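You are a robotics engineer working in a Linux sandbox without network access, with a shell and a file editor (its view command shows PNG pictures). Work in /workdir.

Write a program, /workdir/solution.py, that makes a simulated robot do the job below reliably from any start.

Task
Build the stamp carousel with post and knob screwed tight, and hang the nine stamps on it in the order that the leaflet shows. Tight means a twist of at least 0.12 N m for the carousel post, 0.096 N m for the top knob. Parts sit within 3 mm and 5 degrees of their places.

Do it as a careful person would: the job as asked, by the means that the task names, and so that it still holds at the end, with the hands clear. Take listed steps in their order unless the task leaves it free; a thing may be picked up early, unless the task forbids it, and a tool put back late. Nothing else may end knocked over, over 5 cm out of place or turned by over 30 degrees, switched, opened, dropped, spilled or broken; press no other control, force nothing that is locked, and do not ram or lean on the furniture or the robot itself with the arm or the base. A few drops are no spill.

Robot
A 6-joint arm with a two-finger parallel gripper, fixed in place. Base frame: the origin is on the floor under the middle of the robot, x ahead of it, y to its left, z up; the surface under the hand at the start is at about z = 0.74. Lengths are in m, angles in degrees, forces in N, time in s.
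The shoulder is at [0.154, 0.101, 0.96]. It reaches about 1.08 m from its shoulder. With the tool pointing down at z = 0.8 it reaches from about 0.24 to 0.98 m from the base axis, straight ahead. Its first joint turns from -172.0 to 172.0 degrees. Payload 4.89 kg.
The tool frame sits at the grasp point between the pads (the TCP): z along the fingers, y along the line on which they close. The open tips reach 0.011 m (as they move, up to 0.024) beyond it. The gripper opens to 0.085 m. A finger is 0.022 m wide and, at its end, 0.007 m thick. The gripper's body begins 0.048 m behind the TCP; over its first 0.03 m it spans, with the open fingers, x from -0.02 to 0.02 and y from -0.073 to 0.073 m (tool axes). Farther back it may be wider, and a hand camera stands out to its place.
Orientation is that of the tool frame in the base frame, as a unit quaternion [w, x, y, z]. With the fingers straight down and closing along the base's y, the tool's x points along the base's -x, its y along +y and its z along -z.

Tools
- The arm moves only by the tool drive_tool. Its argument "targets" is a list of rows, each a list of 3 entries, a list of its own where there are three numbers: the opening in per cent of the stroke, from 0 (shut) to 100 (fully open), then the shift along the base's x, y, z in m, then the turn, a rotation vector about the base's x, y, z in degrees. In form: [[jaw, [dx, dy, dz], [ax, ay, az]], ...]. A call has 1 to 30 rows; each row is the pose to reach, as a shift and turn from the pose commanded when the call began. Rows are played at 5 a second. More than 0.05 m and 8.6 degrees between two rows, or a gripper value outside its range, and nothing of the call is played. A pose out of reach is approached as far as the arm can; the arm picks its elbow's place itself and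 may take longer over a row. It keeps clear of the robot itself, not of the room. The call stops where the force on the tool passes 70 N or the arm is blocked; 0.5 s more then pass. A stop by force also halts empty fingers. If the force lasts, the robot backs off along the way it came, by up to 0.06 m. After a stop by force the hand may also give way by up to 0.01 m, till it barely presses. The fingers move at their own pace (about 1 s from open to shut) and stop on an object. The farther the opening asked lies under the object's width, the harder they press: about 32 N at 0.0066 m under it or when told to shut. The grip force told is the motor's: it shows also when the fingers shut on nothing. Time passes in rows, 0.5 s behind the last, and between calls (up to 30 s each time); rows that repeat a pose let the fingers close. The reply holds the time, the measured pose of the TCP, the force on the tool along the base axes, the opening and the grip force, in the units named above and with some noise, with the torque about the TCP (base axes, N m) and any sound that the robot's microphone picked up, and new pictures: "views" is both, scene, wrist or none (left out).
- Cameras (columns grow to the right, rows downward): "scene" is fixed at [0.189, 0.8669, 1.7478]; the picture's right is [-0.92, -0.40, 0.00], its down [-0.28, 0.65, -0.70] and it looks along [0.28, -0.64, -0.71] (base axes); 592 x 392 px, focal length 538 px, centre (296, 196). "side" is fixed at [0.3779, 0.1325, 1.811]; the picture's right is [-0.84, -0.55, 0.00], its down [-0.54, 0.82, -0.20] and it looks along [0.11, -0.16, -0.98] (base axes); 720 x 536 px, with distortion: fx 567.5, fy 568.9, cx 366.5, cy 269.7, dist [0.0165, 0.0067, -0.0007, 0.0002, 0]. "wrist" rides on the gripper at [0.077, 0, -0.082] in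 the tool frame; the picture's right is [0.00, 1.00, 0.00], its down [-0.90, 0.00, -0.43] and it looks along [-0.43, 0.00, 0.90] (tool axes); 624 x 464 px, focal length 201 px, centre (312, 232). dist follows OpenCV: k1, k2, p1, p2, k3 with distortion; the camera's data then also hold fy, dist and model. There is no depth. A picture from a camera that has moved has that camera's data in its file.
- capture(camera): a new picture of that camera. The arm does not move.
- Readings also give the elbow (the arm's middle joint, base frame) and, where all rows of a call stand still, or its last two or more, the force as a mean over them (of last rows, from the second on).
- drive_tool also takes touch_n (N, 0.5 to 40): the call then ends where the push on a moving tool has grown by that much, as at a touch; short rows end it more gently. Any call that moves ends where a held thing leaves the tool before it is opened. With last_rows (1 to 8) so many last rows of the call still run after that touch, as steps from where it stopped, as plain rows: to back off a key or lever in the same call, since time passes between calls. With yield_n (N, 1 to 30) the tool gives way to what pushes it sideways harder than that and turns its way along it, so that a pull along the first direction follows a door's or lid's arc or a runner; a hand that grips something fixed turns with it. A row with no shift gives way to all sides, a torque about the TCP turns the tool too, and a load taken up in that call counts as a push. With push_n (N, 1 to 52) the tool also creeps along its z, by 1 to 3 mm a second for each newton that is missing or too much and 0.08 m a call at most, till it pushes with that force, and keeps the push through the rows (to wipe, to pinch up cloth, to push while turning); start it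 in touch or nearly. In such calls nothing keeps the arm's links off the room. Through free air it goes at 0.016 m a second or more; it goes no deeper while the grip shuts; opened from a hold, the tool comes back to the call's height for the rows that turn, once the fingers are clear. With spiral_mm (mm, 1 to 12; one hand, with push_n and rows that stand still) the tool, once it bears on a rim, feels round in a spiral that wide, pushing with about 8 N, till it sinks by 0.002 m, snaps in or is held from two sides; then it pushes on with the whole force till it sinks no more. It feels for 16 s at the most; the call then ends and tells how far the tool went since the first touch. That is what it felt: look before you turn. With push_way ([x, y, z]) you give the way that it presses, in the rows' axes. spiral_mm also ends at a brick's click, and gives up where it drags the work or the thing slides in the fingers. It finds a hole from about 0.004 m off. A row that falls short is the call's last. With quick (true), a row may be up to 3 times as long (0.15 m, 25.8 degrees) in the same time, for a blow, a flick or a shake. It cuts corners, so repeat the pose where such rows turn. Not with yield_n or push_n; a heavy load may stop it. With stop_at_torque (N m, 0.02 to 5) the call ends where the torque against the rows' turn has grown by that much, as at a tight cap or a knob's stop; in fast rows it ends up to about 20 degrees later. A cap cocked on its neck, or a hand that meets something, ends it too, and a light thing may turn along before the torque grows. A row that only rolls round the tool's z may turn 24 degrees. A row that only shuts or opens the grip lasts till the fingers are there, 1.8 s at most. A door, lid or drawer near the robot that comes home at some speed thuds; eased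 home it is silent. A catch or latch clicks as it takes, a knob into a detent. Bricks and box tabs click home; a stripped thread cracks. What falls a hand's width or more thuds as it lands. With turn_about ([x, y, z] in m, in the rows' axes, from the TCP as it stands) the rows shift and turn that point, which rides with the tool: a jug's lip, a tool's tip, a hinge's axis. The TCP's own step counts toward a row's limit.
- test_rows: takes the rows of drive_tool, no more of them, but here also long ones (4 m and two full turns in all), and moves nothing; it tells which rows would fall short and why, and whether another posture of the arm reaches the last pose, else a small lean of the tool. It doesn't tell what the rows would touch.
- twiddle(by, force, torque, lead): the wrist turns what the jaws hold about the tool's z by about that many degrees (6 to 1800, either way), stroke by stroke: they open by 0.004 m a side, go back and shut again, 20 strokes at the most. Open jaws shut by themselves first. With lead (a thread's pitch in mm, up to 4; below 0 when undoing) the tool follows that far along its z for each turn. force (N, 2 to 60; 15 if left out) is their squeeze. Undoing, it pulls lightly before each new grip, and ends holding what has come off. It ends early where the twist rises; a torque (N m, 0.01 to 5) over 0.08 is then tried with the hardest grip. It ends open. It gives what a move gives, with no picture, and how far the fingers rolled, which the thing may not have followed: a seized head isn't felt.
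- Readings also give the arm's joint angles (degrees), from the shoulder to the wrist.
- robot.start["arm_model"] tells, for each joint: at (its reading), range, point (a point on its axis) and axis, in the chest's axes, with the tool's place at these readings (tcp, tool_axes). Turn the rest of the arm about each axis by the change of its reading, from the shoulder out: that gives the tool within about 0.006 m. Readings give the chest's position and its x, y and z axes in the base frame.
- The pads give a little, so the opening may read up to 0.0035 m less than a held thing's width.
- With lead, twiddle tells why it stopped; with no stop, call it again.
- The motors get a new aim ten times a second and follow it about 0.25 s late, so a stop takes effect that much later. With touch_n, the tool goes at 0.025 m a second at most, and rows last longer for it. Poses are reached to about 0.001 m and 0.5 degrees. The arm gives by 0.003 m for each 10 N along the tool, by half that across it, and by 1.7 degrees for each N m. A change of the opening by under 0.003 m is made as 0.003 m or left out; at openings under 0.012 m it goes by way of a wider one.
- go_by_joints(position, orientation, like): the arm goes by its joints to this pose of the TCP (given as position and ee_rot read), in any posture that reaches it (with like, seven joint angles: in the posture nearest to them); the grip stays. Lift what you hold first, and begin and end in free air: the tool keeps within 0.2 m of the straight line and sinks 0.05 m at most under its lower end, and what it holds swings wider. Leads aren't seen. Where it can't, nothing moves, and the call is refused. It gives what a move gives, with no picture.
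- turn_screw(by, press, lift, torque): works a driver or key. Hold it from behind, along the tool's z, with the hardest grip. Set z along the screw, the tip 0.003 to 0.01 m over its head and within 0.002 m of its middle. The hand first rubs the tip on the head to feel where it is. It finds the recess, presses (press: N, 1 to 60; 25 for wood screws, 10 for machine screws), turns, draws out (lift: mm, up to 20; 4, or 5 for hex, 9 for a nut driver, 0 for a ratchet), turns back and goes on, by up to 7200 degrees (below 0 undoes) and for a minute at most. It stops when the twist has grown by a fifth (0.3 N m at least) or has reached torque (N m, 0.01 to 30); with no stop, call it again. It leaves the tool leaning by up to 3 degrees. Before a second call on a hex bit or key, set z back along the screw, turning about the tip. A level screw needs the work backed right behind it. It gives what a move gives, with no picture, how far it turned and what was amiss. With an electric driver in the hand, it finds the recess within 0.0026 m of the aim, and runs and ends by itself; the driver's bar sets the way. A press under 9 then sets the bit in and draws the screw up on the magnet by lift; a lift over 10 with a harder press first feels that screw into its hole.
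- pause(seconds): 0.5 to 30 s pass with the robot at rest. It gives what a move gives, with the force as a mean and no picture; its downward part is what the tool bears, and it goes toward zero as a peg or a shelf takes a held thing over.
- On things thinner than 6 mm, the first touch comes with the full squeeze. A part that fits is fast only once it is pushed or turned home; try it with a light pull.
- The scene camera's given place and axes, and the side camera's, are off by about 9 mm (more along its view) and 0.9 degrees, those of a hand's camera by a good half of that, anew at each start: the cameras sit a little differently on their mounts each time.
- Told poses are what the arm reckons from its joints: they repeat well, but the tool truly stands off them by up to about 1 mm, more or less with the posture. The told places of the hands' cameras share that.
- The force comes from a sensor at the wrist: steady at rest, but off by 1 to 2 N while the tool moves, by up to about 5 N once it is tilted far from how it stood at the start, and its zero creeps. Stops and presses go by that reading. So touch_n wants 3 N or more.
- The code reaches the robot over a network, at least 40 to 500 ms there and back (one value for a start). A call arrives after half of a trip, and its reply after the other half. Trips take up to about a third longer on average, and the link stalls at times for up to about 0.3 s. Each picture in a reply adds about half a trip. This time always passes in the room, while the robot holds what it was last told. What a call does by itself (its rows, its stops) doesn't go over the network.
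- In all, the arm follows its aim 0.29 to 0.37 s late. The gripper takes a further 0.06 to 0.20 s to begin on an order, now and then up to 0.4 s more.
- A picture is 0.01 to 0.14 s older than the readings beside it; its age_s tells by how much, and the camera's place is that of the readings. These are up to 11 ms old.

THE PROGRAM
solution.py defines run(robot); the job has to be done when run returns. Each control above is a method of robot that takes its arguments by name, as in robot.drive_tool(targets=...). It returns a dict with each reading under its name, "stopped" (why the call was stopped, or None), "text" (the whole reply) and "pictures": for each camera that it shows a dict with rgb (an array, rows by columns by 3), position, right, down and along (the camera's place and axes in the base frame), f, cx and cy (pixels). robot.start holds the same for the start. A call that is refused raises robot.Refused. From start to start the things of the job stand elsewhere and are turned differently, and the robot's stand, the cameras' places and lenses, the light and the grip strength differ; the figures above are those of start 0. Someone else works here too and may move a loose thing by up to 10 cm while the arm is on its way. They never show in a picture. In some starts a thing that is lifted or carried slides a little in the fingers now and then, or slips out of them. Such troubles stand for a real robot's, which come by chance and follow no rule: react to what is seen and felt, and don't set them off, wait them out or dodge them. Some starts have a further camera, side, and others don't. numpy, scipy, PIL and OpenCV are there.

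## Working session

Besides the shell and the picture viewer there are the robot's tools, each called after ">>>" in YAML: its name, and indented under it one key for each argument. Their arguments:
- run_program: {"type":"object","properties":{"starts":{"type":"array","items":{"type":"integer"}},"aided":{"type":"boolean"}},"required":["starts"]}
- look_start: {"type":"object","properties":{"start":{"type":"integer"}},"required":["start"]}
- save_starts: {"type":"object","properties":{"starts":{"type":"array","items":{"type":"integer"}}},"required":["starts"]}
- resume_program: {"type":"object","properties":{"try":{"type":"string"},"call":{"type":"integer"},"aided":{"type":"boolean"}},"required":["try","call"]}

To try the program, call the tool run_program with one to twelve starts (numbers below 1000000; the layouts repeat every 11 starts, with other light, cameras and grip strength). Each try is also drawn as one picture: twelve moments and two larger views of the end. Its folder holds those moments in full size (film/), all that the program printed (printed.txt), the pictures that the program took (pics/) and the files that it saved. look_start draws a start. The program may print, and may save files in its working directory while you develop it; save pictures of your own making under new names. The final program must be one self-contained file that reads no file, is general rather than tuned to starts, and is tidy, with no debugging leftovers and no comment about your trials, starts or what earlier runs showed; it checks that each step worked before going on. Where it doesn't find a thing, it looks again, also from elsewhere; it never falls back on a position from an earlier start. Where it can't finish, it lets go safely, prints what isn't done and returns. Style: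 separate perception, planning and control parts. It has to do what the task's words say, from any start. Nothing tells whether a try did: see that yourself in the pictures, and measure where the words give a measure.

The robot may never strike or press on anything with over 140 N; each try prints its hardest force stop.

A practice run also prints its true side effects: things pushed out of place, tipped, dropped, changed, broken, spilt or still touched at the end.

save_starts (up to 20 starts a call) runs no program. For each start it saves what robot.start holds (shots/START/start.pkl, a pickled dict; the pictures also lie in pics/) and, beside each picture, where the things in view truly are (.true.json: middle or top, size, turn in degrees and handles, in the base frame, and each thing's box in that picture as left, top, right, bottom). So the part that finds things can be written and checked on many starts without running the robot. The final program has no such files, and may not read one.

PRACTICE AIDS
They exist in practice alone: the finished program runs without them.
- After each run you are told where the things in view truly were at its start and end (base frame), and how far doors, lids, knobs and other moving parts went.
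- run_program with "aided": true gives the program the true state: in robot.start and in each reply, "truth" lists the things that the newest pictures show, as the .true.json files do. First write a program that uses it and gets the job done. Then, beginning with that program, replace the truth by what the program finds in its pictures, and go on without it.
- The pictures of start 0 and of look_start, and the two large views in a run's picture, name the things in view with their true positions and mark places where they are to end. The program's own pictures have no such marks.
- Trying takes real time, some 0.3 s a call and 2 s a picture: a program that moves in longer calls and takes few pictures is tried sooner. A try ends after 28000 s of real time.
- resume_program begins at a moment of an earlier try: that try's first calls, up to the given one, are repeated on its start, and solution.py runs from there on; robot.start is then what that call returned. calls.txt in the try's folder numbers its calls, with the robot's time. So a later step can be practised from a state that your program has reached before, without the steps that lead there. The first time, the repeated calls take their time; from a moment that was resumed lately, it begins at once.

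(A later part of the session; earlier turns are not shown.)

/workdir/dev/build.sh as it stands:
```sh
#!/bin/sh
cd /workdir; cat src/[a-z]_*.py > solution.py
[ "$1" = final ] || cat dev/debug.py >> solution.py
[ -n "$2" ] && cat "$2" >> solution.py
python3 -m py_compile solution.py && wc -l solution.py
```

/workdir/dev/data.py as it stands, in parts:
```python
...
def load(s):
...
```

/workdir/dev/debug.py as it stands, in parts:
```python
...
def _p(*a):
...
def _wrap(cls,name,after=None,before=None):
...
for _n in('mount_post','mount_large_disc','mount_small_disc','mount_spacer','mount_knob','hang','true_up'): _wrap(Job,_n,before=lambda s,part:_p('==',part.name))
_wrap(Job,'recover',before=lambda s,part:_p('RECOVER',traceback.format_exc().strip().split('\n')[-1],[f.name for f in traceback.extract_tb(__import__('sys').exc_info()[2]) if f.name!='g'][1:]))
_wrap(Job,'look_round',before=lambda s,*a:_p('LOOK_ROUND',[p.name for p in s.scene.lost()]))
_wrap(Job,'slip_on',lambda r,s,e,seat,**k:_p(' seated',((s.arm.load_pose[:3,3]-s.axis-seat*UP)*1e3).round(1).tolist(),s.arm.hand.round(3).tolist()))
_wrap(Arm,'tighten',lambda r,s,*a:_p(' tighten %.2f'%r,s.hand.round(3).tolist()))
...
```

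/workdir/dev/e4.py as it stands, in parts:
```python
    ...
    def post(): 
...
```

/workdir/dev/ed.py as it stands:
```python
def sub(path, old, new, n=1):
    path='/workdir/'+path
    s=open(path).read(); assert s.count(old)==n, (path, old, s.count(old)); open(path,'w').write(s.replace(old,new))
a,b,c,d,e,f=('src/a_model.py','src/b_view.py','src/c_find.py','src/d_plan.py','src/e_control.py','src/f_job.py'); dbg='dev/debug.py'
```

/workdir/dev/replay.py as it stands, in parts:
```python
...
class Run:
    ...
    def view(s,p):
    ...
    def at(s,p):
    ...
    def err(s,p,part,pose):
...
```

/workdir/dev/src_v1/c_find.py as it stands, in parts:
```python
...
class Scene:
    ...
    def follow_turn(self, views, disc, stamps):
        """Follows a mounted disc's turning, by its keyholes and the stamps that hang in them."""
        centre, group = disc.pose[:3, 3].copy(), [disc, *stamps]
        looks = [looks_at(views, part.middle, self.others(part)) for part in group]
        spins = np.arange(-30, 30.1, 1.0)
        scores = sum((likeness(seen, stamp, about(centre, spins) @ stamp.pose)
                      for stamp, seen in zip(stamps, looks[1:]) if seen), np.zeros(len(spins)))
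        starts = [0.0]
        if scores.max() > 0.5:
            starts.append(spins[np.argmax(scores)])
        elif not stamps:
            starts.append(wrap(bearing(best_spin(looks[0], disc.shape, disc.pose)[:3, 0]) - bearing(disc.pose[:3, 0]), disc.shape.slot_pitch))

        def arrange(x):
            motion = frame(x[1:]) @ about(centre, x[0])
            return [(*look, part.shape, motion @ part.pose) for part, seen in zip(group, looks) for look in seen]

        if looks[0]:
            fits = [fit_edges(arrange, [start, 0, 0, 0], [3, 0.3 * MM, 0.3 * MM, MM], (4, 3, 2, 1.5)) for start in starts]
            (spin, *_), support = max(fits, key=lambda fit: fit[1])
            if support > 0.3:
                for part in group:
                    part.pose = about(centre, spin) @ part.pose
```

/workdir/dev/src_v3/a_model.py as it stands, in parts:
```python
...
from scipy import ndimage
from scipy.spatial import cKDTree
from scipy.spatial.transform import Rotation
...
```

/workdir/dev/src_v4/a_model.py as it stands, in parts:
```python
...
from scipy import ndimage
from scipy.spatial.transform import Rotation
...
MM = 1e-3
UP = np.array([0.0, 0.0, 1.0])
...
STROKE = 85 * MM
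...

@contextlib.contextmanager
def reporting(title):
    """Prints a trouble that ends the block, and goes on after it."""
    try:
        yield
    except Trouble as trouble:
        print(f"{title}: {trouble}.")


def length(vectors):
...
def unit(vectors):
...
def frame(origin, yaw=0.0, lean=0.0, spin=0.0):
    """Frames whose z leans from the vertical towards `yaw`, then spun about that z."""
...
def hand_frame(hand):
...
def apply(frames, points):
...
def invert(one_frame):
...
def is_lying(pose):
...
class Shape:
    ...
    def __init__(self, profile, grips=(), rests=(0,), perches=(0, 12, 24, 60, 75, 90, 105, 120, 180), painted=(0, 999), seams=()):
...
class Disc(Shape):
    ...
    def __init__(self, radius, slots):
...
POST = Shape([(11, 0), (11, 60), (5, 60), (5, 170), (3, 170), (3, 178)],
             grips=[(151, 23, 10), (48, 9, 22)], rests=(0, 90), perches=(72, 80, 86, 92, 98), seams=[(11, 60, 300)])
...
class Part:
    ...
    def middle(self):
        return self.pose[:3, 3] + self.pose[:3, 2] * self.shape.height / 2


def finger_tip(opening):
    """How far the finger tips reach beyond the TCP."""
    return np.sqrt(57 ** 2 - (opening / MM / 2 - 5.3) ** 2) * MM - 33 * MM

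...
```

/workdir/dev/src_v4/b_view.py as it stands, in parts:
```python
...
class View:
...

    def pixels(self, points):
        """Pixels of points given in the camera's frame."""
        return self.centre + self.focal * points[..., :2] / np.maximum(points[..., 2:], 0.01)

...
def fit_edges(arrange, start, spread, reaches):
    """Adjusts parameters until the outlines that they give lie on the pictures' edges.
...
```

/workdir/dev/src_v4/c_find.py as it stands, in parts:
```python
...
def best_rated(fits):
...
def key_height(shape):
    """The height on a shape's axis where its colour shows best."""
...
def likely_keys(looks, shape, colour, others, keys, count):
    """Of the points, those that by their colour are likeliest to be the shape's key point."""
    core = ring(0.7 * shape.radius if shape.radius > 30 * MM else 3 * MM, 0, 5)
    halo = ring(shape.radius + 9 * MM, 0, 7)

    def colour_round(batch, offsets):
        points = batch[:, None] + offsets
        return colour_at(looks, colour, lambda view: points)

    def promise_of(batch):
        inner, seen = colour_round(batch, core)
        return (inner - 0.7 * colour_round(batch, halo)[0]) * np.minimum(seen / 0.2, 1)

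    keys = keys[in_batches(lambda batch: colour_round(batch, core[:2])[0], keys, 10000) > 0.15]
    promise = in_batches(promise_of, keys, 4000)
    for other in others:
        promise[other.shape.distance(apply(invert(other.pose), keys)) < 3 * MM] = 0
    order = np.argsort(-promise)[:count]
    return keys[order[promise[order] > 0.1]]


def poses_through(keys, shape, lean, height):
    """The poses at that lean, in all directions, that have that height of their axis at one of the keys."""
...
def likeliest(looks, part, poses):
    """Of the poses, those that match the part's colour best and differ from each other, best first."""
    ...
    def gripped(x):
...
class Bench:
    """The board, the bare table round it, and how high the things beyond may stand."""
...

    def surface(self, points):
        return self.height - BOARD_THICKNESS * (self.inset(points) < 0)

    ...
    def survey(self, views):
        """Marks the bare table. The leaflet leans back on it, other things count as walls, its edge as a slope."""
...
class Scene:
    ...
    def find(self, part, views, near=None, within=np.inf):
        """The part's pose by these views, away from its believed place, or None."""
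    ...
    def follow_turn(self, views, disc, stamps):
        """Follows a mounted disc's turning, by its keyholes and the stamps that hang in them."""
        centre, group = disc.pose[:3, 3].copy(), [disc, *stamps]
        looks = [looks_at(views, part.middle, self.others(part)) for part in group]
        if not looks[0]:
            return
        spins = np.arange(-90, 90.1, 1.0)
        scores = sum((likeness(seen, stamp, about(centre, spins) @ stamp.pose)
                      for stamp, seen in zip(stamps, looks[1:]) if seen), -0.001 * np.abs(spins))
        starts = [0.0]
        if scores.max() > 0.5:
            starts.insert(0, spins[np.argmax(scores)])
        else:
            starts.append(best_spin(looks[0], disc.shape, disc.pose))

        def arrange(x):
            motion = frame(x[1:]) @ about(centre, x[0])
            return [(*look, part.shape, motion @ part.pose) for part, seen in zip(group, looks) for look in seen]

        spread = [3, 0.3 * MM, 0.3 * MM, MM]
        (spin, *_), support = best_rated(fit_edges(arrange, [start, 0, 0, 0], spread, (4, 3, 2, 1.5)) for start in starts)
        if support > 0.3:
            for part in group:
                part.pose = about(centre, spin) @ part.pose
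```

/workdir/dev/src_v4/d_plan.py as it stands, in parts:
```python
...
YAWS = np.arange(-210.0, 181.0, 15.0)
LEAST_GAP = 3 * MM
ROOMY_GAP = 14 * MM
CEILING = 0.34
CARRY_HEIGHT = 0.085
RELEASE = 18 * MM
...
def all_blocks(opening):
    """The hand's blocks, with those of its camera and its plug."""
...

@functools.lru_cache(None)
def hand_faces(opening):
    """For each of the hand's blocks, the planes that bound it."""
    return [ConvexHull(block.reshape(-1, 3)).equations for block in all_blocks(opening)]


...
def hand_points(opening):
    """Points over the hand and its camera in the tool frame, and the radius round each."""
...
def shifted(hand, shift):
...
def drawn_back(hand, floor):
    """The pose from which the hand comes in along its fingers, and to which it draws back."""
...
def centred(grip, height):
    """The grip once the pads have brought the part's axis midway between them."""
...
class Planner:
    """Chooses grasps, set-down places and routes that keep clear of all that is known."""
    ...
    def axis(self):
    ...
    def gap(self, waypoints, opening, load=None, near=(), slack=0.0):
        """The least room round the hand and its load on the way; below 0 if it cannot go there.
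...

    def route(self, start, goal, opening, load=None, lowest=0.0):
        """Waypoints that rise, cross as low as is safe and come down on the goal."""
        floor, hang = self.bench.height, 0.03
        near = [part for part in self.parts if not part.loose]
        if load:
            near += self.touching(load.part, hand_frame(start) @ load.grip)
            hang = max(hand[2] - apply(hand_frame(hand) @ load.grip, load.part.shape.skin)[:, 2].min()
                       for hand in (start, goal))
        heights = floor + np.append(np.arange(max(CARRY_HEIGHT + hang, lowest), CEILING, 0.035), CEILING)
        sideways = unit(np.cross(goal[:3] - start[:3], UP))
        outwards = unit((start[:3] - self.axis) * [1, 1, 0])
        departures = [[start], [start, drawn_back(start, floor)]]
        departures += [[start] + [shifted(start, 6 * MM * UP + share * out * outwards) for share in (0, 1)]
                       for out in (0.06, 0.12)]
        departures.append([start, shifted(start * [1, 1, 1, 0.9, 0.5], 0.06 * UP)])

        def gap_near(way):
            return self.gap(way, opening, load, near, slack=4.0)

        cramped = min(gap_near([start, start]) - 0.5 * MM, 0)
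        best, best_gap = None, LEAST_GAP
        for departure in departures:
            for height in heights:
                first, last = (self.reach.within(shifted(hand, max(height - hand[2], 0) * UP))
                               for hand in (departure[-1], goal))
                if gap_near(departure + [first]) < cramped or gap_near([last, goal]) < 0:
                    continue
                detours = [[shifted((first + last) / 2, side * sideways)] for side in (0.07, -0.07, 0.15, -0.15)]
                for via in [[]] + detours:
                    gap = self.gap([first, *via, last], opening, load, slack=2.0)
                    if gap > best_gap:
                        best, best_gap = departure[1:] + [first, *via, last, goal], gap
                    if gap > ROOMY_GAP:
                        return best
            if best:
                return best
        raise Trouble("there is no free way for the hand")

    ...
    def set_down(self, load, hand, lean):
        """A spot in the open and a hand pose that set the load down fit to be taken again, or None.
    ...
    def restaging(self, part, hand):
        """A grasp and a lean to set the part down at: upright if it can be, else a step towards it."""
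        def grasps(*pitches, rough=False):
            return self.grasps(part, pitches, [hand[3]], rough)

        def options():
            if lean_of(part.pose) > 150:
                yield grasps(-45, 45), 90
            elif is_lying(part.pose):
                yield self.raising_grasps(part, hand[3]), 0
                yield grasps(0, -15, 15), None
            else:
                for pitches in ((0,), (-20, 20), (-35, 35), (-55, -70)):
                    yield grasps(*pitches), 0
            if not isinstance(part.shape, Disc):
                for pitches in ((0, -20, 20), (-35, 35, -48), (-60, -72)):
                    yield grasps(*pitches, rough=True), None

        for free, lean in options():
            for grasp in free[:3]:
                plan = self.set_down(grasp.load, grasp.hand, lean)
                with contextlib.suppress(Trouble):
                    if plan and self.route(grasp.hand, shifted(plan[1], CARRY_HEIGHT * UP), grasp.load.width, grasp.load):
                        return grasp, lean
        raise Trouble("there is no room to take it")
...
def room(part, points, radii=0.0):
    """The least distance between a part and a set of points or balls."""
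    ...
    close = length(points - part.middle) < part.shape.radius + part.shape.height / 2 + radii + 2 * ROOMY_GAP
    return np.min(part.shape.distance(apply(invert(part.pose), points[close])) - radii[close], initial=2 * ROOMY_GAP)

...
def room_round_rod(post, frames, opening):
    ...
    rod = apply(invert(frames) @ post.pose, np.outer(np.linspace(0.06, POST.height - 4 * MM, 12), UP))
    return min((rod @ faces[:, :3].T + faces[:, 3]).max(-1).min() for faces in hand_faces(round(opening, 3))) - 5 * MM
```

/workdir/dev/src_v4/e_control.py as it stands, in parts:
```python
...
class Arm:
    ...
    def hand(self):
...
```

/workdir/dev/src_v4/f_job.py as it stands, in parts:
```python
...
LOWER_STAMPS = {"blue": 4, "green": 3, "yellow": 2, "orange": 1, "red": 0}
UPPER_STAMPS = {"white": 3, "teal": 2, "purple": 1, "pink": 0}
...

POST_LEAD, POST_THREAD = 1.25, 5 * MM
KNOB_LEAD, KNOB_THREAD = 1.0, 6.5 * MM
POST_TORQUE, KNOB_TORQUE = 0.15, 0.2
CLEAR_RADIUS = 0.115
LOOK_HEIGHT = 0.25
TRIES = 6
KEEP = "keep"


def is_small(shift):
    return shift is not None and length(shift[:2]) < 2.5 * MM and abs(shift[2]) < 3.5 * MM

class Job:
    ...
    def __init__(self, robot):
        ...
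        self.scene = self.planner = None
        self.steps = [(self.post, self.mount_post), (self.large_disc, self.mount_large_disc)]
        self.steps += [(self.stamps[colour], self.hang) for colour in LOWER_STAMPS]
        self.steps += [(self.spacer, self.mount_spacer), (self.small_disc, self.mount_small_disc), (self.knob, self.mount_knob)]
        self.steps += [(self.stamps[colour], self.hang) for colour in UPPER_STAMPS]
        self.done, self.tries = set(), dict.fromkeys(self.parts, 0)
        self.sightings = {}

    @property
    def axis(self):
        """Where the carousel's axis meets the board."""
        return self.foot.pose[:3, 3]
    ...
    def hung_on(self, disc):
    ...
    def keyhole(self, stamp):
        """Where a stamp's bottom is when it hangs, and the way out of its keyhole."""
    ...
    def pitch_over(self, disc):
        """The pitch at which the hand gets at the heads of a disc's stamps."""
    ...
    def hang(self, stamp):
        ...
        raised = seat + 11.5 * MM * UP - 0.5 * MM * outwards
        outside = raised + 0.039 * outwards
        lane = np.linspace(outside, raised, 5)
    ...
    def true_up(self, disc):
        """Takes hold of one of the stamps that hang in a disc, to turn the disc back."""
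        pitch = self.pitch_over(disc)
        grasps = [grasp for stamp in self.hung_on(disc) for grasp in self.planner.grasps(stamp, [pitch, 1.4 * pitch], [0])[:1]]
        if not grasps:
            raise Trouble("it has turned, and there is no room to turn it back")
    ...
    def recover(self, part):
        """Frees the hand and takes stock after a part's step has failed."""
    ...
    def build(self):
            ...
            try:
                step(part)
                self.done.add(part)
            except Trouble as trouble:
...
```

View /workdir/viz/a.png

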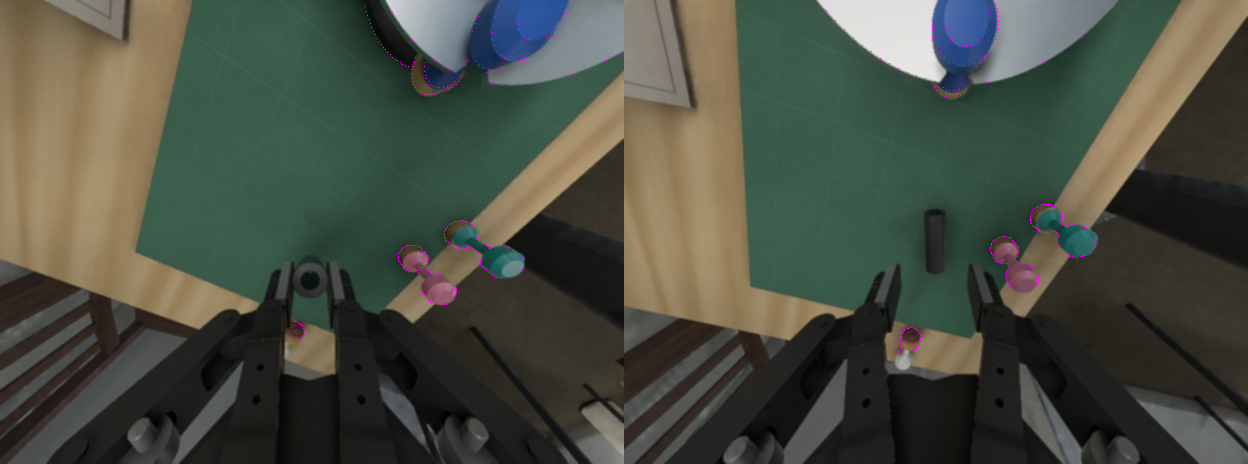

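```bash
cd /workdir && cat > dev/q7.py <<'EOF'
# offline: routes chosen for the stamps in recorded runs
exec(open('/workdir/dev/replay.py').read())
OUT=float(sys.argv[1])
for name in sys.argv[2:]:
    r=Run(name); out=[]; t=time.process_time()
    for p in range(2,len(r.log)+1):
        l=r.log[p-1][2]
        if l and 'stamp' in l[0] and not r.log[p-2][2]:
            j=r.at(p); goal=j.arm.hand; load=j.arm.load; part=load.part
            if length(goal[:2]-j.axis[:2])>0.14: continue
            goal=shifted(goal,(OUT-0.039)*j.keyhole(part)[1])
            prev=r.log[p-2]; j.arm.reply=prev[0]; start=j.arm.hand; start[2]=j.axis[2]+0.0725
            way=j.planner.route(start,goal,load.width,load)
            out.append(f"{part.name[:3]} {way[0][2]-start[2]:.3f}/{len(way)}")
    print(name,' '.join(out),'%.1f'%(time.process_time()-t))
EOF
python3 dev/q7.py 0.039 026_start55 026_start58 026_start59 026_start62
cat > /tmp/e.py <<'EOF'
exec(open('/workdir/dev/ed.py').read())
sub(c,'''    def surface(self, points):
''','''    def way_inland(self, point):
        """The least shift that brings a point over the middle strip of the board."""
        local, strip = apply(invert(self.board), point[None])[0, :2], self.half - 0.11
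        return self.board[:3, :2] @ (np.clip(local, -strip, strip) - local)

    def surface(self, points):
''')
sub(d,'''        """Waypoints that rise, cross as low as is safe and come down on the goal."""''','''        """Waypoints that rise, cross as low as is safe and come down on the goal; loads keep off the table's edge."""''')
sub(d,'''        outwards = unit((start[:3] - self.axis) * [1, 1, 0])
        departures''','''        outwards, inland = unit((start[:3] - self.axis) * [1, 1, 0]), self.bench.way_inland(start[:3])
        goes_inland = load and 0.02 < length(inland) < 0.6 * length(goal[:2] - start[:2])
        departures''')
sub(d,'''                for via in [[]] + detours:
''','''                for via in [[shifted(first, inland)]] * bool(goes_inland) + [[]] + detours:
''')
sub(f,'raised + 0.039 * outwards','raised + 0.045 * outwards')
EOF
python3 /tmp/e.py; python3 dev/q7.py 0.045 026_start55 026_start58 026_start59 026_start62; python3 dev/q2.py 026_start55 026_start58
```

```text
026_start55 blu 0.121/3 gre 0.121/3 yel 0.120/4 ora 0.120/4 red 0.121/3 whi 0.086/3 tea 0.190/4 pur 0.086/3 pin 0.121/3 1.0
026_start58 blu 0.121/3 gre 0.121/3 yel 0.121/3 ora 0.121/4 red 0.121/4 whi 0.086/3 tea 0.086/4 pur 0.086/3 pin 0.121/3 0.5
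026_start59 blu 0.121/4 gre 0.120/3 yel 0.121/3 ora 0.120/4 red 0.121/3 whi 0.086/3 tea 0.190/4 pur 0.086/3 pin 0.121/3 0.6
026_start62 blu 0.121/3 gre 0.121/3 yel 0.120/3 ora 0.121/4 red 0.121/3 whi 0.120/3 tea 0.191/4 pur 0.087/3 pin 0.086/3 0.6
026_start55 blu 0.121/3 gre 0.121/4 yel 0.120/4 ora 0.120/4 red 0.121/3 whi 0.086/3 tea 0.120/4 pur 0.086/3 pin 0.121/4 0.6
026_start58 blu 0.121/3 gre 0.121/4 yel 0.121/4 ora 0.121/4 red 0.121/4 whi 0.086/4 tea 0.086/4 pur 0.086/3 pin 0.121/4 0.7
026_start59 blu 0.121/4 gre 0.120/4 yel 0.121/4 ora 0.120/4 red 0.121/3 whi 0.086/4 tea 0.190/4 pur 0.086/4 pin 0.121/3 0.7
026_start62 blu 0.121/4 gre 0.121/4 yel 0.120/4 ora 0.121/4 red 0.121/4 whi 0.120/3 tea 0.191/4 pur 0.087/4 pin 0.086/4 0.7
026_start55 post 28/23 large 10/23 blue 8/7 green 8/7 yellow 7/5 orange 8/7 red 8/6 spacer 10/23 small 10/23 knob 12/23 white 8/10 teal 7/7 purple 8/10 pink 8/8
026_start58 post 28/23 large 10/23 blue 8/7 green 8/7 yellow 8/5 orange 8/7 red 9/6 spacer 10/23 small 10/23 knob 12/23 white 8/10 teal 9/8 purple 8/10 pink 8/8
```

```bash
cd /workdir && cat > dev/q8.py <<'EOF'
exec(open('/workdir/dev/replay.py').read())
for name in sys.argv[1:]:
    r=Run(name)
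    for p in range(2,len(r.log)+1):
        l=r.log[p-1][2]
        if l and 'stamp' in l[0] and not r.log[p-2][2]:
            j=r.at(p); goal=j.arm.hand; load=j.arm.load; part=load.part
            if length(goal[:2]-j.axis[:2])>0.14: continue
            goal=shifted(goal,0.006*j.keyhole(part)[1])
            j.arm.reply=r.log[p-2][0]; start=j.arm.hand; start[2]=j.axis[2]+0.0725
            first,last=(shifted(h,max(start[2]+0.086-h[2],0)*UP) for h in (start,goal))
            res={}
            for o in j.parts:
                if o.pose is not None and o is not part:
                    pl=Planner(j.reach,r.bench,[o]); res[o.name]=(pl.gap([first,last],load.width,load),pl.gap([last,last],load.width,load))
            print(part.name,[(k,round(v[0]*1e3),round(v[1]*1e3)) for k,v in sorted(res.items(),key=lambda kv:kv[1][0])[:3]])
EOF
python3 dev/q8.py 026_start55 026_start58
```

```text
blue stamp [('post', 8, 8), ('large disc', 15, 15), ('orange stamp', 17, 28)]
green stamp [('post', 7, 7), ('large disc', 16, 16), ('pink stamp', 17, 28)]
yellow stamp [('green stamp', -4, 28), ('post', -1, 7), ('large disc', 1, 16)]
orange stamp [('post', -2, 8), ('large disc', 1, 16), ('foot', 28, 28)]
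red stamp [('post', 7, 7), ('large disc', 11, 16), ('foot', 28, 28)]
white stamp [('small disc', 24, 24), ('post', 27, 28), ('foot', 28, 28)]
teal stamp [('small disc', -45, 24), ('knob', -4, 28), ('orange stamp', 3, 28)]
purple stamp [('post', 16, 28), ('small disc', 24, 24), ('foot', 28, 28)]
pink stamp [('post', 10, 28), ('small disc', 16, 24), ('foot', 28, 28)]
blue stamp [('large disc', 0, 16), ('post', 6, 8), ('foot', 28, 28)]
green stamp [('post', 7, 7), ('large disc', 15, 16), ('white stamp', 28, 28)]
yellow stamp [('post', 8, 8), ('large disc', 16, 16), ('red stamp', 26, 26)]
orange stamp [('post', -2, 9), ('large disc', 0, 16), ('foot', 28, 28)]
red stamp [('post', -18, 8), ('yellow stamp', -4, 28), ('large disc', 0, 17)]
white stamp [('small disc', 24, 24), ('foot', 28, 28), ('large disc', 28, 28)]
teal stamp [('small disc', -1, 23), ('knob', 10, 28), ('post', 14, 28)]
purple stamp [('post', 20, 28), ('small disc', 23, 23), ('foot', 28, 28)]
pink stamp [('post', 10, 28), ('small disc', 23, 23), ('foot', 28, 28)]
```

```bash
cd /workdir && python3 - <<'EOF'
exec(open('/workdir/dev/replay.py').read())
r=Run('026_start55')
p=[p for p in range(2,len(r.log)+1) if r.log[p-1][2] and r.log[p-1][2][0]=='blue stamp'][0]
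j=r.at(p); h=j.arm.hand; h[2]=0.9045; print(h,j.axis,j.post.pose[:3,3])
fr=hand_frame(h[None]); rod = apply(invert(fr) @ j.post.pose, np.outer(np.linspace(0.06, POST.height - 4 * MM, 12), UP))
print((rod[0,[0,-1]]*1e3).round(),[round((rod @ f[:, :3].T + f[:, 3]).max(-1).min()*1e3) for f in hand_faces(0.025)])
pts,rad=hand_points(0.025); print(room(j.post,apply(fr,pts)[0],rad))
EOF
```

```text
[ 5.61900000e-01  1.04100000e-01  9.04500000e-01 -7.10353585e+01
  2.66957974e-02] [0.59686818 0.00173268 0.74582075] [0.59686818 0.00173268 0.76782075]
[[-108.   -0.   77.]
 [-108.   -0.  -37.]] [97, 12, 89, 88, 88, 97, 13, 89, 88, 88, 85, 168, 53]
0.028
```

```bash
cd /workdir && cat > /tmp/e.py <<'EOF'
exec(open('/workdir/dev/ed.py').read())
sub(d,'''@functools.lru_cache(None)
def hand_faces(opening):
    """For each of the hand's blocks, the planes that bound it."""
    return [ConvexHull(block.reshape(-1, 3)).equations for block in all_blocks(opening)]
''','''@functools.lru_cache(None)
def hand_extents(opening):
    """How far each of the hand's blocks reaches in each of the DIRECTIONS."""
    return (all_blocks(opening).reshape(-1, 8, 3) @ DIRECTIONS.T).max(1)
''')
sub(d,'''    return min((rod @ faces[:, :3].T + faces[:, 3]).max(-1).min() for faces in hand_faces(round(opening, 3))) - 5 * MM
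''','''    beyond = rod[length(rod) < 0.18, None] @ DIRECTIONS.T - hand_extents(round(opening, 3))
    return beyond.max(-1).min(initial=1.0) - 5 * MM
''')
sub(d,'''LEAST_GAP = 3 * MM
''','''DIRECTIONS = unit(np.array([way for way in itertools.product(range(-2, 3), repeat=3) if any(way)], float))
LEAST_GAP = 3 * MM
''')
sub(a,'import ConvexHull, cKDTree','import cKDTree')
EOF
python3 /tmp/e.py; python3 dev/q7.py 0.045 026_start55 026_start58 026_start59 026_start62; python3 dev/q2.py 026_start55 026_start58
```

```text
026_start55 blu 0.086/3 gre 0.086/4 yel 0.085/4 ora 0.085/4 red 0.086/4 whi 0.086/4 tea 0.120/4 pur 0.086/4 pin 0.086/3 0.4
026_start58 blu 0.086/4 gre 0.086/4 yel 0.086/4 ora 0.086/4 red 0.121/4 whi 0.086/4 tea 0.086/4 pur 0.086/4 pin 0.086/3 0.4
026_start59 blu 0.121/4 gre 0.085/4 yel 0.086/4 ora 0.085/4 red 0.086/3 whi 0.086/4 tea 0.190/4 pur 0.086/4 pin 0.086/3 0.5
026_start62 blu 0.086/4 gre 0.086/4 yel 0.085/4 ora 0.086/4 red 0.086/3 whi 0.085/4 tea 0.191/4 pur 0.087/4 pin 0.086/4 0.5
026_start55 post 28/23 large 9/23 blue 8/7 green 8/7 yellow 7/5 orange 8/7 red 8/6 spacer 7/23 small 10/23 knob 12/23 white 8/10 teal 7/7 purple 8/10 pink 8/8
026_start58 post 28/23 large 9/23 blue 8/7 green 8/7 yellow 8/5 orange 8/7 red 9/6 spacer 7/23 small 10/23 knob 12/23 white 8/10 teal 9/8 purple 8/10 pink 8/8
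```

```bash
cd /workdir && cat > /tmp/e.py <<'EOF'
exec(open('/workdir/dev/ed.py').read())
sub(d,'''        outwards, inland = unit((start[:3] - self.axis) * [1, 1, 0]), self.bench.way_inland(start[:3])
        goes_inland = load and 0.02 < length(inland) < 0.6 * length(goal[:2] - start[:2])
        departures = [[start], [start, drawn_back(start, floor)]]
        departures += [[start] + [shifted(start, 6 * MM * UP + share * out * outwards) for share in (0, 1)]
                       for out in (0.06, 0.12)]
        departures.append([start, shifted(start * [1, 1, 1, 0.9, 0.5], 0.06 * UP)])
''','''''')
sub(d,'''        for departure in departures:
''','''        for departure in self._departures(start, goal, heights[0], load):
''')
sub(d,'''[[shifted(first, inland)]] * bool(goes_inland) + [[]] + detours''','''[[]] + detours''')
sub(d,'''    def route(self, start, goal, opening, load=None, lowest=0.0):
        """Waypoints that rise, cross as low as is safe and come down on the goal; loads keep off the table's edge."""''','''    def _departures(self, start, goal, height, load):
        """The ways to set out, the better ones first. A load is brought away from the table's edge if it can be."""
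        raised, inland = shifted(start, max(height - start[2], 0) * UP), self.bench.way_inland(start[:3])
        if load and 0.02 < length(inland) < 0.6 * length(goal[:2] - start[:2]):
            if self.gap([raised, shifted(raised, inland)], load.width, load) > ROOMY_GAP:
                yield [start, raised, shifted(raised, inland)]
        yield [start]
        yield [start, drawn_back(start, self.bench.height)]
        outwards = unit((start[:3] - self.axis) * [1, 1, 0])
        for out in (0.06, 0.12):
            yield [start, shifted(start, 6 * MM * UP), shifted(start, 6 * MM * UP + out * outwards)]
        yield [start, shifted(start * [1, 1, 1, 0.9, 0.5], 0.06 * UP)]

    def route(self, start, goal, opening, load=None, lowest=0.0):
        """Waypoints that rise, cross as low as is safe and come down on the goal."""''')
EOF
python3 /tmp/e.py; python3 dev/q7.py 0.045 026_start55 026_start58 026_start59 026_start62; grep -A14 "knob: \|== knob" runs/027_start65/log.txt | grep -v "measure\|turn \|twist" | cut -c1-200 | head -40
```

```text
026_start55 blu 0.086/3 gre 0.086/5 yel 0.085/4 ora 0.085/6 red 0.086/4 whi 0.086/5 tea 0.085/6 pur 0.086/5 pin 0.086/6 0.3
026_start58 blu 0.086/6 gre 0.086/5 yel 0.086/5 ora 0.086/6 red 0.121/4 whi 0.086/5 tea 0.086/6 pur 0.086/5 pin 0.086/6 0.4
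026_start59 blu 0.121/4 gre 0.085/5 yel 0.086/6 ora 0.085/6 red 0.086/3 whi 0.086/5 tea 0.190/4 pur 0.086/5 pin 0.086/3 0.5
026_start62 blu 0.086/5 gre 0.086/5 yel 0.085/6 ora 0.086/6 red 0.086/6 whi 0.085/4 tea 0.191/4 pur 0.087/5 pin 0.086/5 0.4
1169.3 c428 p96 == knob
1174.5 c430 p97  follow knob 1 True 1.90 [0.9357, -0.3665, 0.7588] lean 0.0 ERR [0.7, -0.5, -0.2] tilt 0 yaw -79.0
1185.7 c435 p97  took knob [0.931, -0.366, 0.777, 0.0, 20.0]  off [-0.0, 0.9, -0.2] 0.0293 [0.9, 0.6, 1.7]
1185.7 c435 p97  set_down knob 0
1192.9 c438 p98  grip knob 0.92 d [0.1, -0.6, 0.8] th -2.0 w 0.0293 [0.7131, -0.3186, 0.843] lean 2.1 ERR [1.1, -0.6, -1.0] tilt 0 yaw -50.0
1201.0 c441 p98    drive_tool knob [0.7082, -0.3207, 0.7766] [0.6, 0.8, 1.8] 0.0293 stopped in row 8: the force on the tool changed by as much a  [] 
1206.1 c444 p99  follow knob 1 True 1.86 [0.7114, -0.3188, 0.7588] lean 0.0 ERR [0.4, 0.2, -0.2] tilt 0 yaw -49.0
1209.8 c446 p100  follow knob 1 True 1.75 [0.7115, -0.3191, 0.7588] lean 0.0 ERR [0.5, -0.1, -0.2] tilt 0 yaw -49.0
1218.2 c449 p100  took knob [0.711, -0.319, 0.778, 30.0, 0.0]  off [0.2, -0.1, -0.2] 0.0293 [0.2, 0.1, 0.1]
1221.9 c450 p100    drive_tool None [0.6895, -0.1829, 0.9459] [0.3, -0.5, 0.3] 0.038   ['heard: thud'] 
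1223.8 c451 p100 INJECTED DROP knob [0.69, -0.183, 0.946, 14.932, -0.197]
1223.8 c451 p100 RECOVER <run_path>.Trouble: it slipped out of the fingers ['mount_knob', 'screw_on', 'slip_on', 'travel', 'move', '_play']
1249.8 c461 p104  carousel 4 True [0.7981, -0.0982, 0.7608] lean 0.0 ERR [1.1, -0.2, -0.2] tilt 0 yaw -90.0
--
1263.6 c466 p106 == knob
1263.6 c466 p106 RECOVER <run_path>.Trouble: there is no room to take it ['mount_knob', 'screw_on', 'fetch', 'approach', 'choose', 'restaging']
1293.7 c475 p110  carousel 4 True [0.7981, -0.0981, 0.7608] lean 0.0 ERR [1.1, -0.1, -0.2] tilt 0 yaw -90.0
1300.3 c477 p111  follow knob 5 False 1.53 [0.6872, -0.1318, 0.759] lean 65.1 ERR [0.2, 0.2, -0.0] tilt 63 yaw 170.0
1300.3 c477 p111 LOOK_ROUND []
1316.1 c481 p113 == knob
1325.4 c484 p114  follow knob 8 True 1.44 [0.6872, -0.1318, 0.7591] lean 63.8 ERR [0.2, 0.2, 0.1] tilt 63 yaw 170.0
1344.7 c490 p114  took knob [0.674, -0.115, 0.774, 127.903, -48.0] ROUGH off [-0.1, -0.5, 0.1] 0.0299 [1.3, 0.9, 0.5]
1344.7 c490 p114  set_down knob None
1355.9 c493 p114    drive_tool knob [0.6501, 0.0216, 0.7747] [1.4, 1.3, 1.5] 0.0299 stopped in row 9: the force on the tool changed by as much a  [] 
1361.2 c496 p115  follow knob 1 True 1.77 [0.6679, 0.0111, 0.7594] lean 63.5 ERR [-0.1, 0.1, 0.4] tilt 63 yaw -167.0
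1366.5 c498 p116  follow knob 1 True 1.74 [0.668, 0.0109, 0.7593] lean 62.8 ERR [0.0, -0.1, 0.3] tilt 63 yaw -167.0
1379.2 c503 p116  took knob [0.66, 0.016, 0.774, 150.556, -23.424]  off [0.6, 1.1, 0.3] 0.0299 [0.5, 0.9, 0.6]
1379.2 c503 p116  set_down knob 0
1389.8 c506 p117  grip knob 1.00 d [-1.8, 0.0, 1.5] th -0.3 w 0.0299 [0.6701, 0.0114, 0.8437] lean 0.3 ERR [2.1, -0.6, -0.3] tilt 0 yaw 23.0
1397.6 c509 p117    drive_tool knob [0.656, 0.011, 0.7742] [1.5, 1.4, 2.7] 0.0299 stopped in row 9: the force on the tool changed by as much a  [] 
1402.7 c512 p118  follow knob 1 True 1.84 [0.6663, 0.011, 0.7588] lean 0.0 ERR [1.3, 0.0, -0.2] tilt 0 yaw 24.0
1407.1 c514 p119  follow knob 1 True 1.80 [0.6652, 0.0112, 0.7588] lean 0.0 ERR [0.2, 0.2, -0.2] tilt 0 yaw 24.0
1418.0 c519 p119  took knob [0.665, 0.011, 0.778, -15.0, 0.0]  off [0.2, -0.2, 0.6] 0.0296 [-0.4, 0.3, 0.3]
1425.6 c522 p120  grip knob 0.77 d [-1.4, -0.0, 0.1] th -2.1 w 0.0296 [0.8001, -0.0982, 0.977] lean 1.9 ERR [1.1, -0.2, 0.0] tilt 0 yaw 39.0
```

```bash
cd /workdir && grep -n '.\{121,\}' src/*.py | cut -c1-200; grep -n ' $' src/*.py; python3 -m pyflakes --version 2>&1 | head -1; sh dev/build.sh final; python3 - <<'EOF'
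import ast,re
s=open('/workdir/solution.py').read(); t=ast.parse(s)
names=[n.name for n in ast.walk(t) if isinstance(n,(ast.FunctionDef,ast.ClassDef))]
names+=[x.id for n in ast.walk(t) if isinstance(n,ast.Assign) for tt in n.targets for x in ast.walk(tt) if isinstance(x,ast.Name) and x.id.isupper()]
names+=[a.asname or a.name for n in t.body if isinstance(n,(ast.Import,ast.ImportFrom)) for a in n.names]
print([n for n in set(names) if len(re.findall(r'\b'+n+r'\b',s))<2])
for fn in ast.walk(t):
    if isinstance(fn,ast.FunctionDef):
        st={x.id for x in ast.walk(fn) if isinstance(x,ast.Name) and isinstance(x.ctx,ast.Store)}|{a.arg for a in fn.args.args}
        ld={x.id for x in ast.walk(fn) if isinstance(x,ast.Name) and isinstance(x.ctx,ast.Load)}
        if st-ld-{'_','self'}: print(fn.name,st-ld)
EOF
```

```text
src/a_model.py:122:    def __init__(self, profile, grips=(), rests=(0,), perches=(0, 12, 24, 60, 75, 90, 105, 120, 180), painted=(0, 999), seams=()):
src/c_find.py:35:        weights = (sample(cover, pixels) < points[..., 2] - 5 * MM) * np.minimum(0.3 / length(points - view.eye), 1) ** 2
src/c_find.py:67:        weights = (sample(cover, pixels[:2]) < TABLE_HEIGHT + 0.04).all(0) * np.minimum(0.3 / length(spine - view.eye), 1) ** 2
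src/c_find.py:213:        starts += itertools.islice(likeliest(looks, part, poses_through(keys, shape, lean, key_height(shape))), 14 if ambiguous else 3)
src/c_find.py:252:        return fit_edges(lambda x: [(*look, shape, view.tool @ gripped(x))], start, [2 * MM, 0.5 * MM, 2 * MM, 2, 3], reaches)
src/c_find.py:386:        rise = np.clip(np.maximum(ndimage.maximum_filter(heights, 9), off_table - 0.04), 0, 0.2) * (ahead > -self.half[0])
src/c_find.py:404:    return np.where((across > sideways.min() - 0.04) & (across < sideways.max() + 0.04) & (depth > -0.03), depth, np.nan)
src/c_find.py:428:        gaps = [skin[:, 2] - self.bench.surface(skin)] + [other.shape.distance(apply(invert(other.pose), skin)) for other in others]
src/c_find.py:435:        return frame(max(np.max(self.bench.surface(skin) - skin[:, 2]) - 0.5 * MM, 0) * UP) @ pose if is_lying(pose) else pose
src/c_find.py:573:        (spin, *_), support = best_rated(fit_edges(arrange, [start, 0, 0, 0], spread, (4, 3, 2, 1.5)) for start in starts)
src/d_plan.py:45:        lift = np.arctan2(out, high) - np.arctan2(self.forearm * np.sin(bend), self.upper_arm + self.forearm * np.cos(bend))
src/d_plan.py:202:        return min(self.gap(waypoints, load.width, load, near), self.gap(leaving, min(load.width + RELEASE, STROKE), near=near))
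src/d_plan.py:280:                    awkward = np.abs(hand[3] - np.array(handy_yaws)).sum() / 120 + abs(pitch) / 15 + min(abs(skew), 20) / 10
src/d_plan.py:307:        space = np.min([part.shape.distance(apply(invert(part.pose), spots + 0.01 * UP)) for part in others], 0) - extent
src/d_plan.py:350:                    if plan and self.route(grasp.hand, shifted(plan[1], CARRY_HEIGHT * UP), grasp.load.width, grasp.load):
src/f_job.py:49:        self.parts = [self.foot, self.large_disc, self.small_disc, *self.stamps.values(), self.spacer, self.knob, self.post]
src/f_job.py:54:        self.steps += [(self.spacer, self.mount_spacer), (self.small_disc, self.mount_small_disc), (self.knob, self.mount_knob)]
src/f_job.py:238:        arm.load = replace(load, grip=grip, width=width) if load.rough else replace(load, grip=centred(grip, grasp.height))
src/f_job.py:512:        grasps = [grasp for stamp in self.hung_on(disc) for grasp in self.planner.grasps(stamp, [pitch, 1.4 * pitch], [0])[:1]]
src/a_model.py:247:              grips=[(58.5, 9, 25)], rests=(0, 91.5, 180), painted=(14, 69), 
python3.13: No module named pyflakes
2195 solution.py
[]
```

```bash
cd /workdir && cat > /tmp/e.py <<'EOF'
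exec(open('/workdir/dev/ed.py').read())
sub(a,'''    def __init__(self, profile, grips=(), rests=(0,), perches=(0, 12, 24, 60, 75, 90, 105, 120, 180), painted=(0, 999), seams=()):''',
'''    def __init__(self, profile, grips=(), rests=(0,), perches=(0, 12, 24, 60, 75, 90, 105, 120, 180),
                 painted=(0, 999), seams=()):''')
sub(a,'painted=(14, 69), \n','painted=(14, 69),\n')
sub(a,'''    """Prints a trouble that ends the block, and goes on after it."""
    try:
        yield
    except Trouble as trouble:''','''    """Prints whatever ends the block early and goes on, so that the hand can always be brought clear."""
    try:
        yield
    except Exception as trouble:''')
sub(b,'''    def pixels(self, points):
        """Pixels of points given''','''    def weight(self, points):
        """How much the picture counts at these points: less, the farther off they are."""
        return np.minimum(0.3 / length(points - self.eye), 1) ** 2

    def pixels(self, points):
        """Pixels of points given''')
sub(c,'''np.minimum(0.3 / length(points - view.eye), 1) ** 2''','''view.weight(points)''')
sub(c,'''np.minimum(0.3 / length(spine - view.eye), 1) ** 2''','''view.weight(spine)''')
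sub(c,'''        starts += itertools.islice(likeliest(looks, part, poses_through(keys, shape, lean, key_height(shape))), 14 if ambiguous else 3)
''','''        poses = poses_through(keys, shape, lean, key_height(shape))
        starts += itertools.islice(likeliest(looks, part, poses), 14 if ambiguous else 3)
''')
sub(c,'''        return fit_edges(lambda x: [(*look, shape, view.tool @ gripped(x))], start, [2 * MM, 0.5 * MM, 2 * MM, 2, 3], reaches)
''','''        return fit_edges(lambda x: [(*look, shape, view.tool @ gripped(x))],
                         start, [2 * MM, 0.5 * MM, 2 * MM, 2, 3], reaches)
''')
sub(c,'''        rise = np.clip(np.maximum(ndimage.maximum_filter(heights, 9), off_table - 0.04), 0, 0.2) * (ahead > -self.half[0])
''','''        rise = np.clip(np.maximum(ndimage.maximum_filter(heights, 9), off_table - 0.04), 0, 0.2)
        rise *= ahead > -self.half[0]
''')
sub(c,'''    return np.where((across > sideways.min() - 0.04) & (across < sideways.max() + 0.04) & (depth > -0.03), depth, np.nan)
''','''    within_width = (across > sideways.min() - 0.04) & (across < sideways.max() + 0.04)
    return np.where(within_width & (depth > -0.03), depth, np.nan)
''')
sub(c,'''        gaps = [skin[:, 2] - self.bench.surface(skin)] + [other.shape.distance(apply(invert(other.pose), skin)) for other in others]
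''','''        gaps = [skin[:, 2] - self.bench.surface(skin)] + [other.distance(skin) for other in others]
''')
sub(c,'''        promise[other.shape.distance(apply(invert(other.pose), keys)) < 3 * MM] = 0''','''        promise[other.distance(keys) < 3 * MM] = 0''')
sub(d,'''[part.shape.distance(apply(invert(part.pose), spots + 0.01 * UP)) for part in others]''','''[part.distance(spots + 0.01 * UP) for part in others]''')
sub(d,'''part.shape.distance(apply(invert(part.pose), points[close]))''','''part.distance(points[close])''')
sub(a,'''        return self.pose[:3, 3] + self.pose[:3, 2] * self.shape.height / 2

''','''        return self.pose[:3, 3] + self.pose[:3, 2] * self.shape.height / 2

    def distance(self, points):
        return self.shape.distance(apply(invert(self.pose), points))

''')
sub(c,'''        return frame(max(np.max(self.bench.surface(skin) - skin[:, 2]) - 0.5 * MM, 0) * UP) @ pose if is_lying(pose) else pose
''','''        depth = np.max(self.bench.surface(skin) - skin[:, 2]) - 0.5 * MM
        return frame(depth * UP) @ pose if is_lying(pose) and depth > 0 else pose
''')
sub(c,'''        spread = [3, 0.3 * MM, 0.3 * MM, MM]
        (spin, *_), support = best_rated(fit_edges(arrange, [start, 0, 0, 0], spread, (4, 3, 2, 1.5)) for start in starts)
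''','''        fits = [fit_edges(arrange, [start, 0, 0, 0], [3, 0.3 * MM, 0.3 * MM, MM], (4, 3, 2, 1.5)) for start in starts]
        (spin, *_), support = best_rated(fits)
''')
sub(d,'''        lift = np.arctan2(out, high) - np.arctan2(self.forearm * np.sin(bend), self.upper_arm + self.forearm * np.cos(bend))
''','''        fold = np.arctan2(self.forearm * np.sin(bend), self.upper_arm + self.forearm * np.cos(bend))
        lift = np.arctan2(out, high) - fold
''')
sub(d,'''        return min(self.gap(waypoints, load.width, load, near), self.gap(leaving, min(load.width + RELEASE, STROKE), near=near))
''','''        return min(self.gap(waypoints, load.width, load, near),
                   self.gap(leaving, min(load.width + RELEASE, STROKE), near=near))
''')
sub(d,'''                    awkward = np.abs(hand[3] - np.array(handy_yaws)).sum() / 120 + abs(pitch) / 15 + min(abs(skew), 20) / 10
''','''                    turning = np.abs(hand[3] - np.array(handy_yaws)).sum()
                    awkward = turning / 120 + abs(pitch) / 15 + min(abs(skew), 20) / 10
''')
sub(d,'''                plan = self.set_down(grasp.load, grasp.hand, lean)
                with contextlib.suppress(Trouble):
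                    if plan and self.route(grasp.hand, shifted(plan[1], CARRY_HEIGHT * UP), grasp.load.width, grasp.load):
''','''                load, plan = grasp.load, self.set_down(grasp.load, grasp.hand, lean)
                with contextlib.suppress(Trouble):
                    if plan and self.route(grasp.hand, shifted(plan[1], CARRY_HEIGHT * UP), load.width, load):
''')
sub(f,'''        self.parts = [self.foot, self.large_disc, self.small_disc, *self.stamps.values(), self.spacer, self.knob, self.post]
''','''        self.parts = [self.foot, self.large_disc, self.small_disc, *self.stamps.values(),
                      self.spacer, self.knob, self.post]
''')
sub(f,'''        self.steps = [(self.post, self.mount_post), (self.large_disc, self.mount_large_disc)]
        self.steps += [(self.stamps[colour], self.hang) for colour in LOWER_STAMPS]
        self.steps += [(self.spacer, self.mount_spacer), (self.small_disc, self.mount_small_disc), (self.knob, self.mount_knob)]
        self.steps += [(self.stamps[colour], self.hang) for colour in UPPER_STAMPS]
''','''        self.steps = [
            (self.post, self.mount_post),
            (self.large_disc, self.mount_large_disc),
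            *[(self.stamps[colour], self.hang) for colour in LOWER_STAMPS],
            (self.spacer, self.mount_spacer),
            (self.small_disc, self.mount_small_disc),
            (self.knob, self.mount_knob),
            *[(self.stamps[colour], self.hang) for colour in UPPER_STAMPS],
        ]
''')
sub(f,'''        arm.load = replace(load, grip=grip, width=width) if load.rough else replace(load, grip=centred(grip, grasp.height))
''','''        if load.rough:
            arm.load = replace(load, grip=grip, width=width)
        else:
            arm.load = replace(load, grip=centred(grip, grasp.height))
''')
sub(f,'''        pitch = self.pitch_over(disc)
        grasps = [grasp for stamp in self.hung_on(disc) for grasp in self.planner.grasps(stamp, [pitch, 1.4 * pitch], [0])[:1]]
''','''        pitches = np.array([1, 1.4]) * self.pitch_over(disc)
        grasps = [grasp for stamp in self.hung_on(disc) for grasp in self.planner.grasps(stamp, pitches, [0])[:1]]
''')
sub(f,'''POST_LEAD, POST_THREAD = 1.25, 5 * MM
KNOB_LEAD, KNOB_THREAD = 1.0, 6.5 * MM
POST_TORQUE, KNOB_TORQUE = 0.15, 0.2
CLEAR_RADIUS = 0.115
LOOK_HEIGHT = 0.25
TRIES = 6
KEEP = "keep"


def is_small(shift):
    return''','''# Each thread's pitch in mm, its length, and the twist in N m to which it is tightened.
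POST_LEAD, POST_THREAD, POST_TORQUE = 1.25, 5 * MM, 0.15
KNOB_LEAD, KNOB_THREAD, KNOB_TORQUE = 1.0, 6.5 * MM, 0.2

CLEAR_RADIUS = 0.115
LOOK_HEIGHT = 0.25
TRIES = 6
KEEP = "keep"  # Stands for the lean to set a part down at, where it is to stay in the hand.


def is_small(shift):
    """Whether a part that is seen this far from its place counts as in it."""
    return''')
sub(f,'''            except Trouble as trouble:
                print(f"{part.name}: {trouble}.")
                self.recover(part)
''','''            if part not in self.done:
                self.recover(part)
''')
sub(f,'''            try:
                step(part)''','''            with reporting(part.name):
                step(part)''')
sub(dbg,'''_wrap(Job,'recover',before=lambda s,part:_p('RECOVER',traceback.format_exc().strip().split('\\n')[-1],[f.name for f in traceback.extract_tb(__import__('sys').exc_info()[2]) if f.name!='g'][1:]))
''','''@contextlib.contextmanager
def reporting(title):
    try: yield
    except Exception as t:
        print(f"{title}: {t}.")
        _p('RECOVER',title,'Trouble:',t,[f.name for f in traceback.extract_tb(t.__traceback__) if f.name!='g'][2:])
        if not isinstance(t,Trouble): _p('CRASH',traceback.format_exc()); print('CRASH')
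''')
EOF
python3 /tmp/e.py;  grep -n '.\{121,\}' src/*.py | cut -c1-200; sh dev/build.sh; grep -h "twiddle" runs/026*/log.txt | grep -v " 0.9[12][0-9]*\] " | awk '{$1="";$2="";$3="";print}' | cut -c1-160 | grep -i "N m"; grep -h "tighten" runs/026*/log.txt | cut -c17-32 | tr '\n' ' '
```

```text
2297 solution.py
tighten 0.29 [0. tighten 0.21 [0. tighten 0.28 [0. tighten 0.43 [0. tighten 0.27 [0. tighten 0.31 [0. tighten 0.27 [0. tighten 0.35 [0. 
```

```bash
cd /workdir && grep -h "twiddle" runs/026_start5[589]/log.txt | cut -c1-220; grep -n "twiddle" runs/026_start55/calls.txt | head; python3 - <<'EOF'
exec(open('/workdir/dev/replay.py').read())
r=Run('026_start55'); j=r.at(9); views=[r.view(p) for p in range(1,10)]
b=Bench(np.array([apply(r.bench.board,np.array([[sx*r.bench.half[0],sy*r.bench.half[1],0]]))[0,:2] for sx,sy in((1,1),(1,-1),(-1,-1),(-1,1))]),r.bench.height); b.survey(views); print(np.abs(b.relief-r.bench.relief).mean())
print(r.err(9,j.knob,j.scene.find(j.knob,views)))
EOF
```

```text
 161.7 c39 p12    twiddle None [0.5973, 0.0021, 0.9177] [0.2, 0.2, -0.1] 0.0161  540.0 [] 
 207.5 c43 p12    twiddle None [0.597, 0.002, 0.9176] [0.4, 0.2, 0.6] 0.0168  540.0 [] 
 249.1 c45 p12    twiddle None [0.5966, 0.0021, 0.9182] [-0.6, 0.2, 0.0] 0.0161 it turns too hard, or the strokes slip, at about 0.14 N m 350.0 [] 
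 940.1 c302 p59    twiddle None [0.5968, 0.0015, 0.9694] [-0.3, -0.5, -0.1] 0.0441  540.0 [] 
 984.8 c304 p59    twiddle None [0.5962, 0.0017, 0.9689] [-0.6, -0.7, -0.9] 0.0441  540.0 [] 
1031.8 c308 p59    twiddle None [0.5969, 0.0019, 0.9697] [-0.4, -0.5, -0.5] 0.0441  540.0 [] 
1075.0 c310 p59    twiddle None [0.597, 0.0018, 0.969] [-0.1, -0.3, -0.8] 0.043 the twist at the wrist rose to the torque asked for 476.0 [] 
 161.2 c37 p12    twiddle None [0.7466, -0.0479, 0.9192] [-0.2, 0.3, -0.2] 0.016  540.0 [] 
 205.4 c41 p12    twiddle None [0.7464, -0.0476, 0.9186] [0.5, 0.7, -0.7] 0.016  540.0 [] 
 236.7 c44 p12    twiddle None [0.7469, -0.0476, 0.9185] [0.0, 0.5, 0.0] 0.016 it turns too hard, or the strokes slip, at about 0.12 N m 310.0 [] 
 909.3 c285 p60    twiddle None [0.7463, -0.048, 0.969] [-1.0, 0.3, 0.8] 0.0442  540.0 [] 
 955.9 c289 p60    twiddle None [0.7469, -0.0484, 0.9692] [-0.7, 0.2, 1.1] 0.0442  540.0 [] 
1001.0 c292 p60    twiddle None [0.7466, -0.0482, 0.9698] [-0.5, 0.3, 0.3] 0.0442  540.0 [] 
1046.3 c296 p60    twiddle None [0.7465, -0.0486, 0.9703] [-0.6, 0.3, 0.6] 0.0445 the twist at the wrist rose to the torque asked for 476.0 [] 
 158.3 c39 p11    twiddle None [0.6465, 0.0522, 0.9184] [0.0, 0.0, 0.6] 0.0159  540.0 [] 
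 201.8 c43 p11    twiddle None [0.6467, 0.0519, 0.9185] [-0.6, 0.2, 0.3] 0.0159  540.0 [] 
 232.6 c46 p11    twiddle None [0.647, 0.0516, 0.919] [-0.7, 0.3, 0.1] 0.0168 the twist at the wrist rose to the torque asked for 289.0 [] 
 809.7 c275 p51    twiddle None [0.6472, 0.0523, 0.9694] [-1.2, 0.0, 1.3] 0.0429  540.0 [] 
 856.0 c279 p51    twiddle None [0.6467, 0.052, 0.9689] [-1.0, 0.2, 1.0] 0.0441  540.0 [] 
 902.7 c283 p51    twiddle None [0.647, 0.0522, 0.969] [-0.8, 0.2, 1.0] 0.0441  540.0 [] 
 946.9 c287 p51    twiddle None [0.6469, 0.0519, 0.9692] [-1.0, -0.2, 0.8] 0.0429 the twist at the wrist rose to the torque asked for 469.0 [] 
39:39 161.7 s twiddle
43:43 207.5 s twiddle
45:45 249.1 s twiddle
302:302 940.1 s twiddle
304:304 984.8 s twiddle
308:308 1031.8 s twiddle
310:310 1075.0 s twiddle
4.6357356872203835e-06
[0.6535, -0.3707, 0.753] lean 66 ERR [0.5, 0.3, 0.0] tilt 66
```

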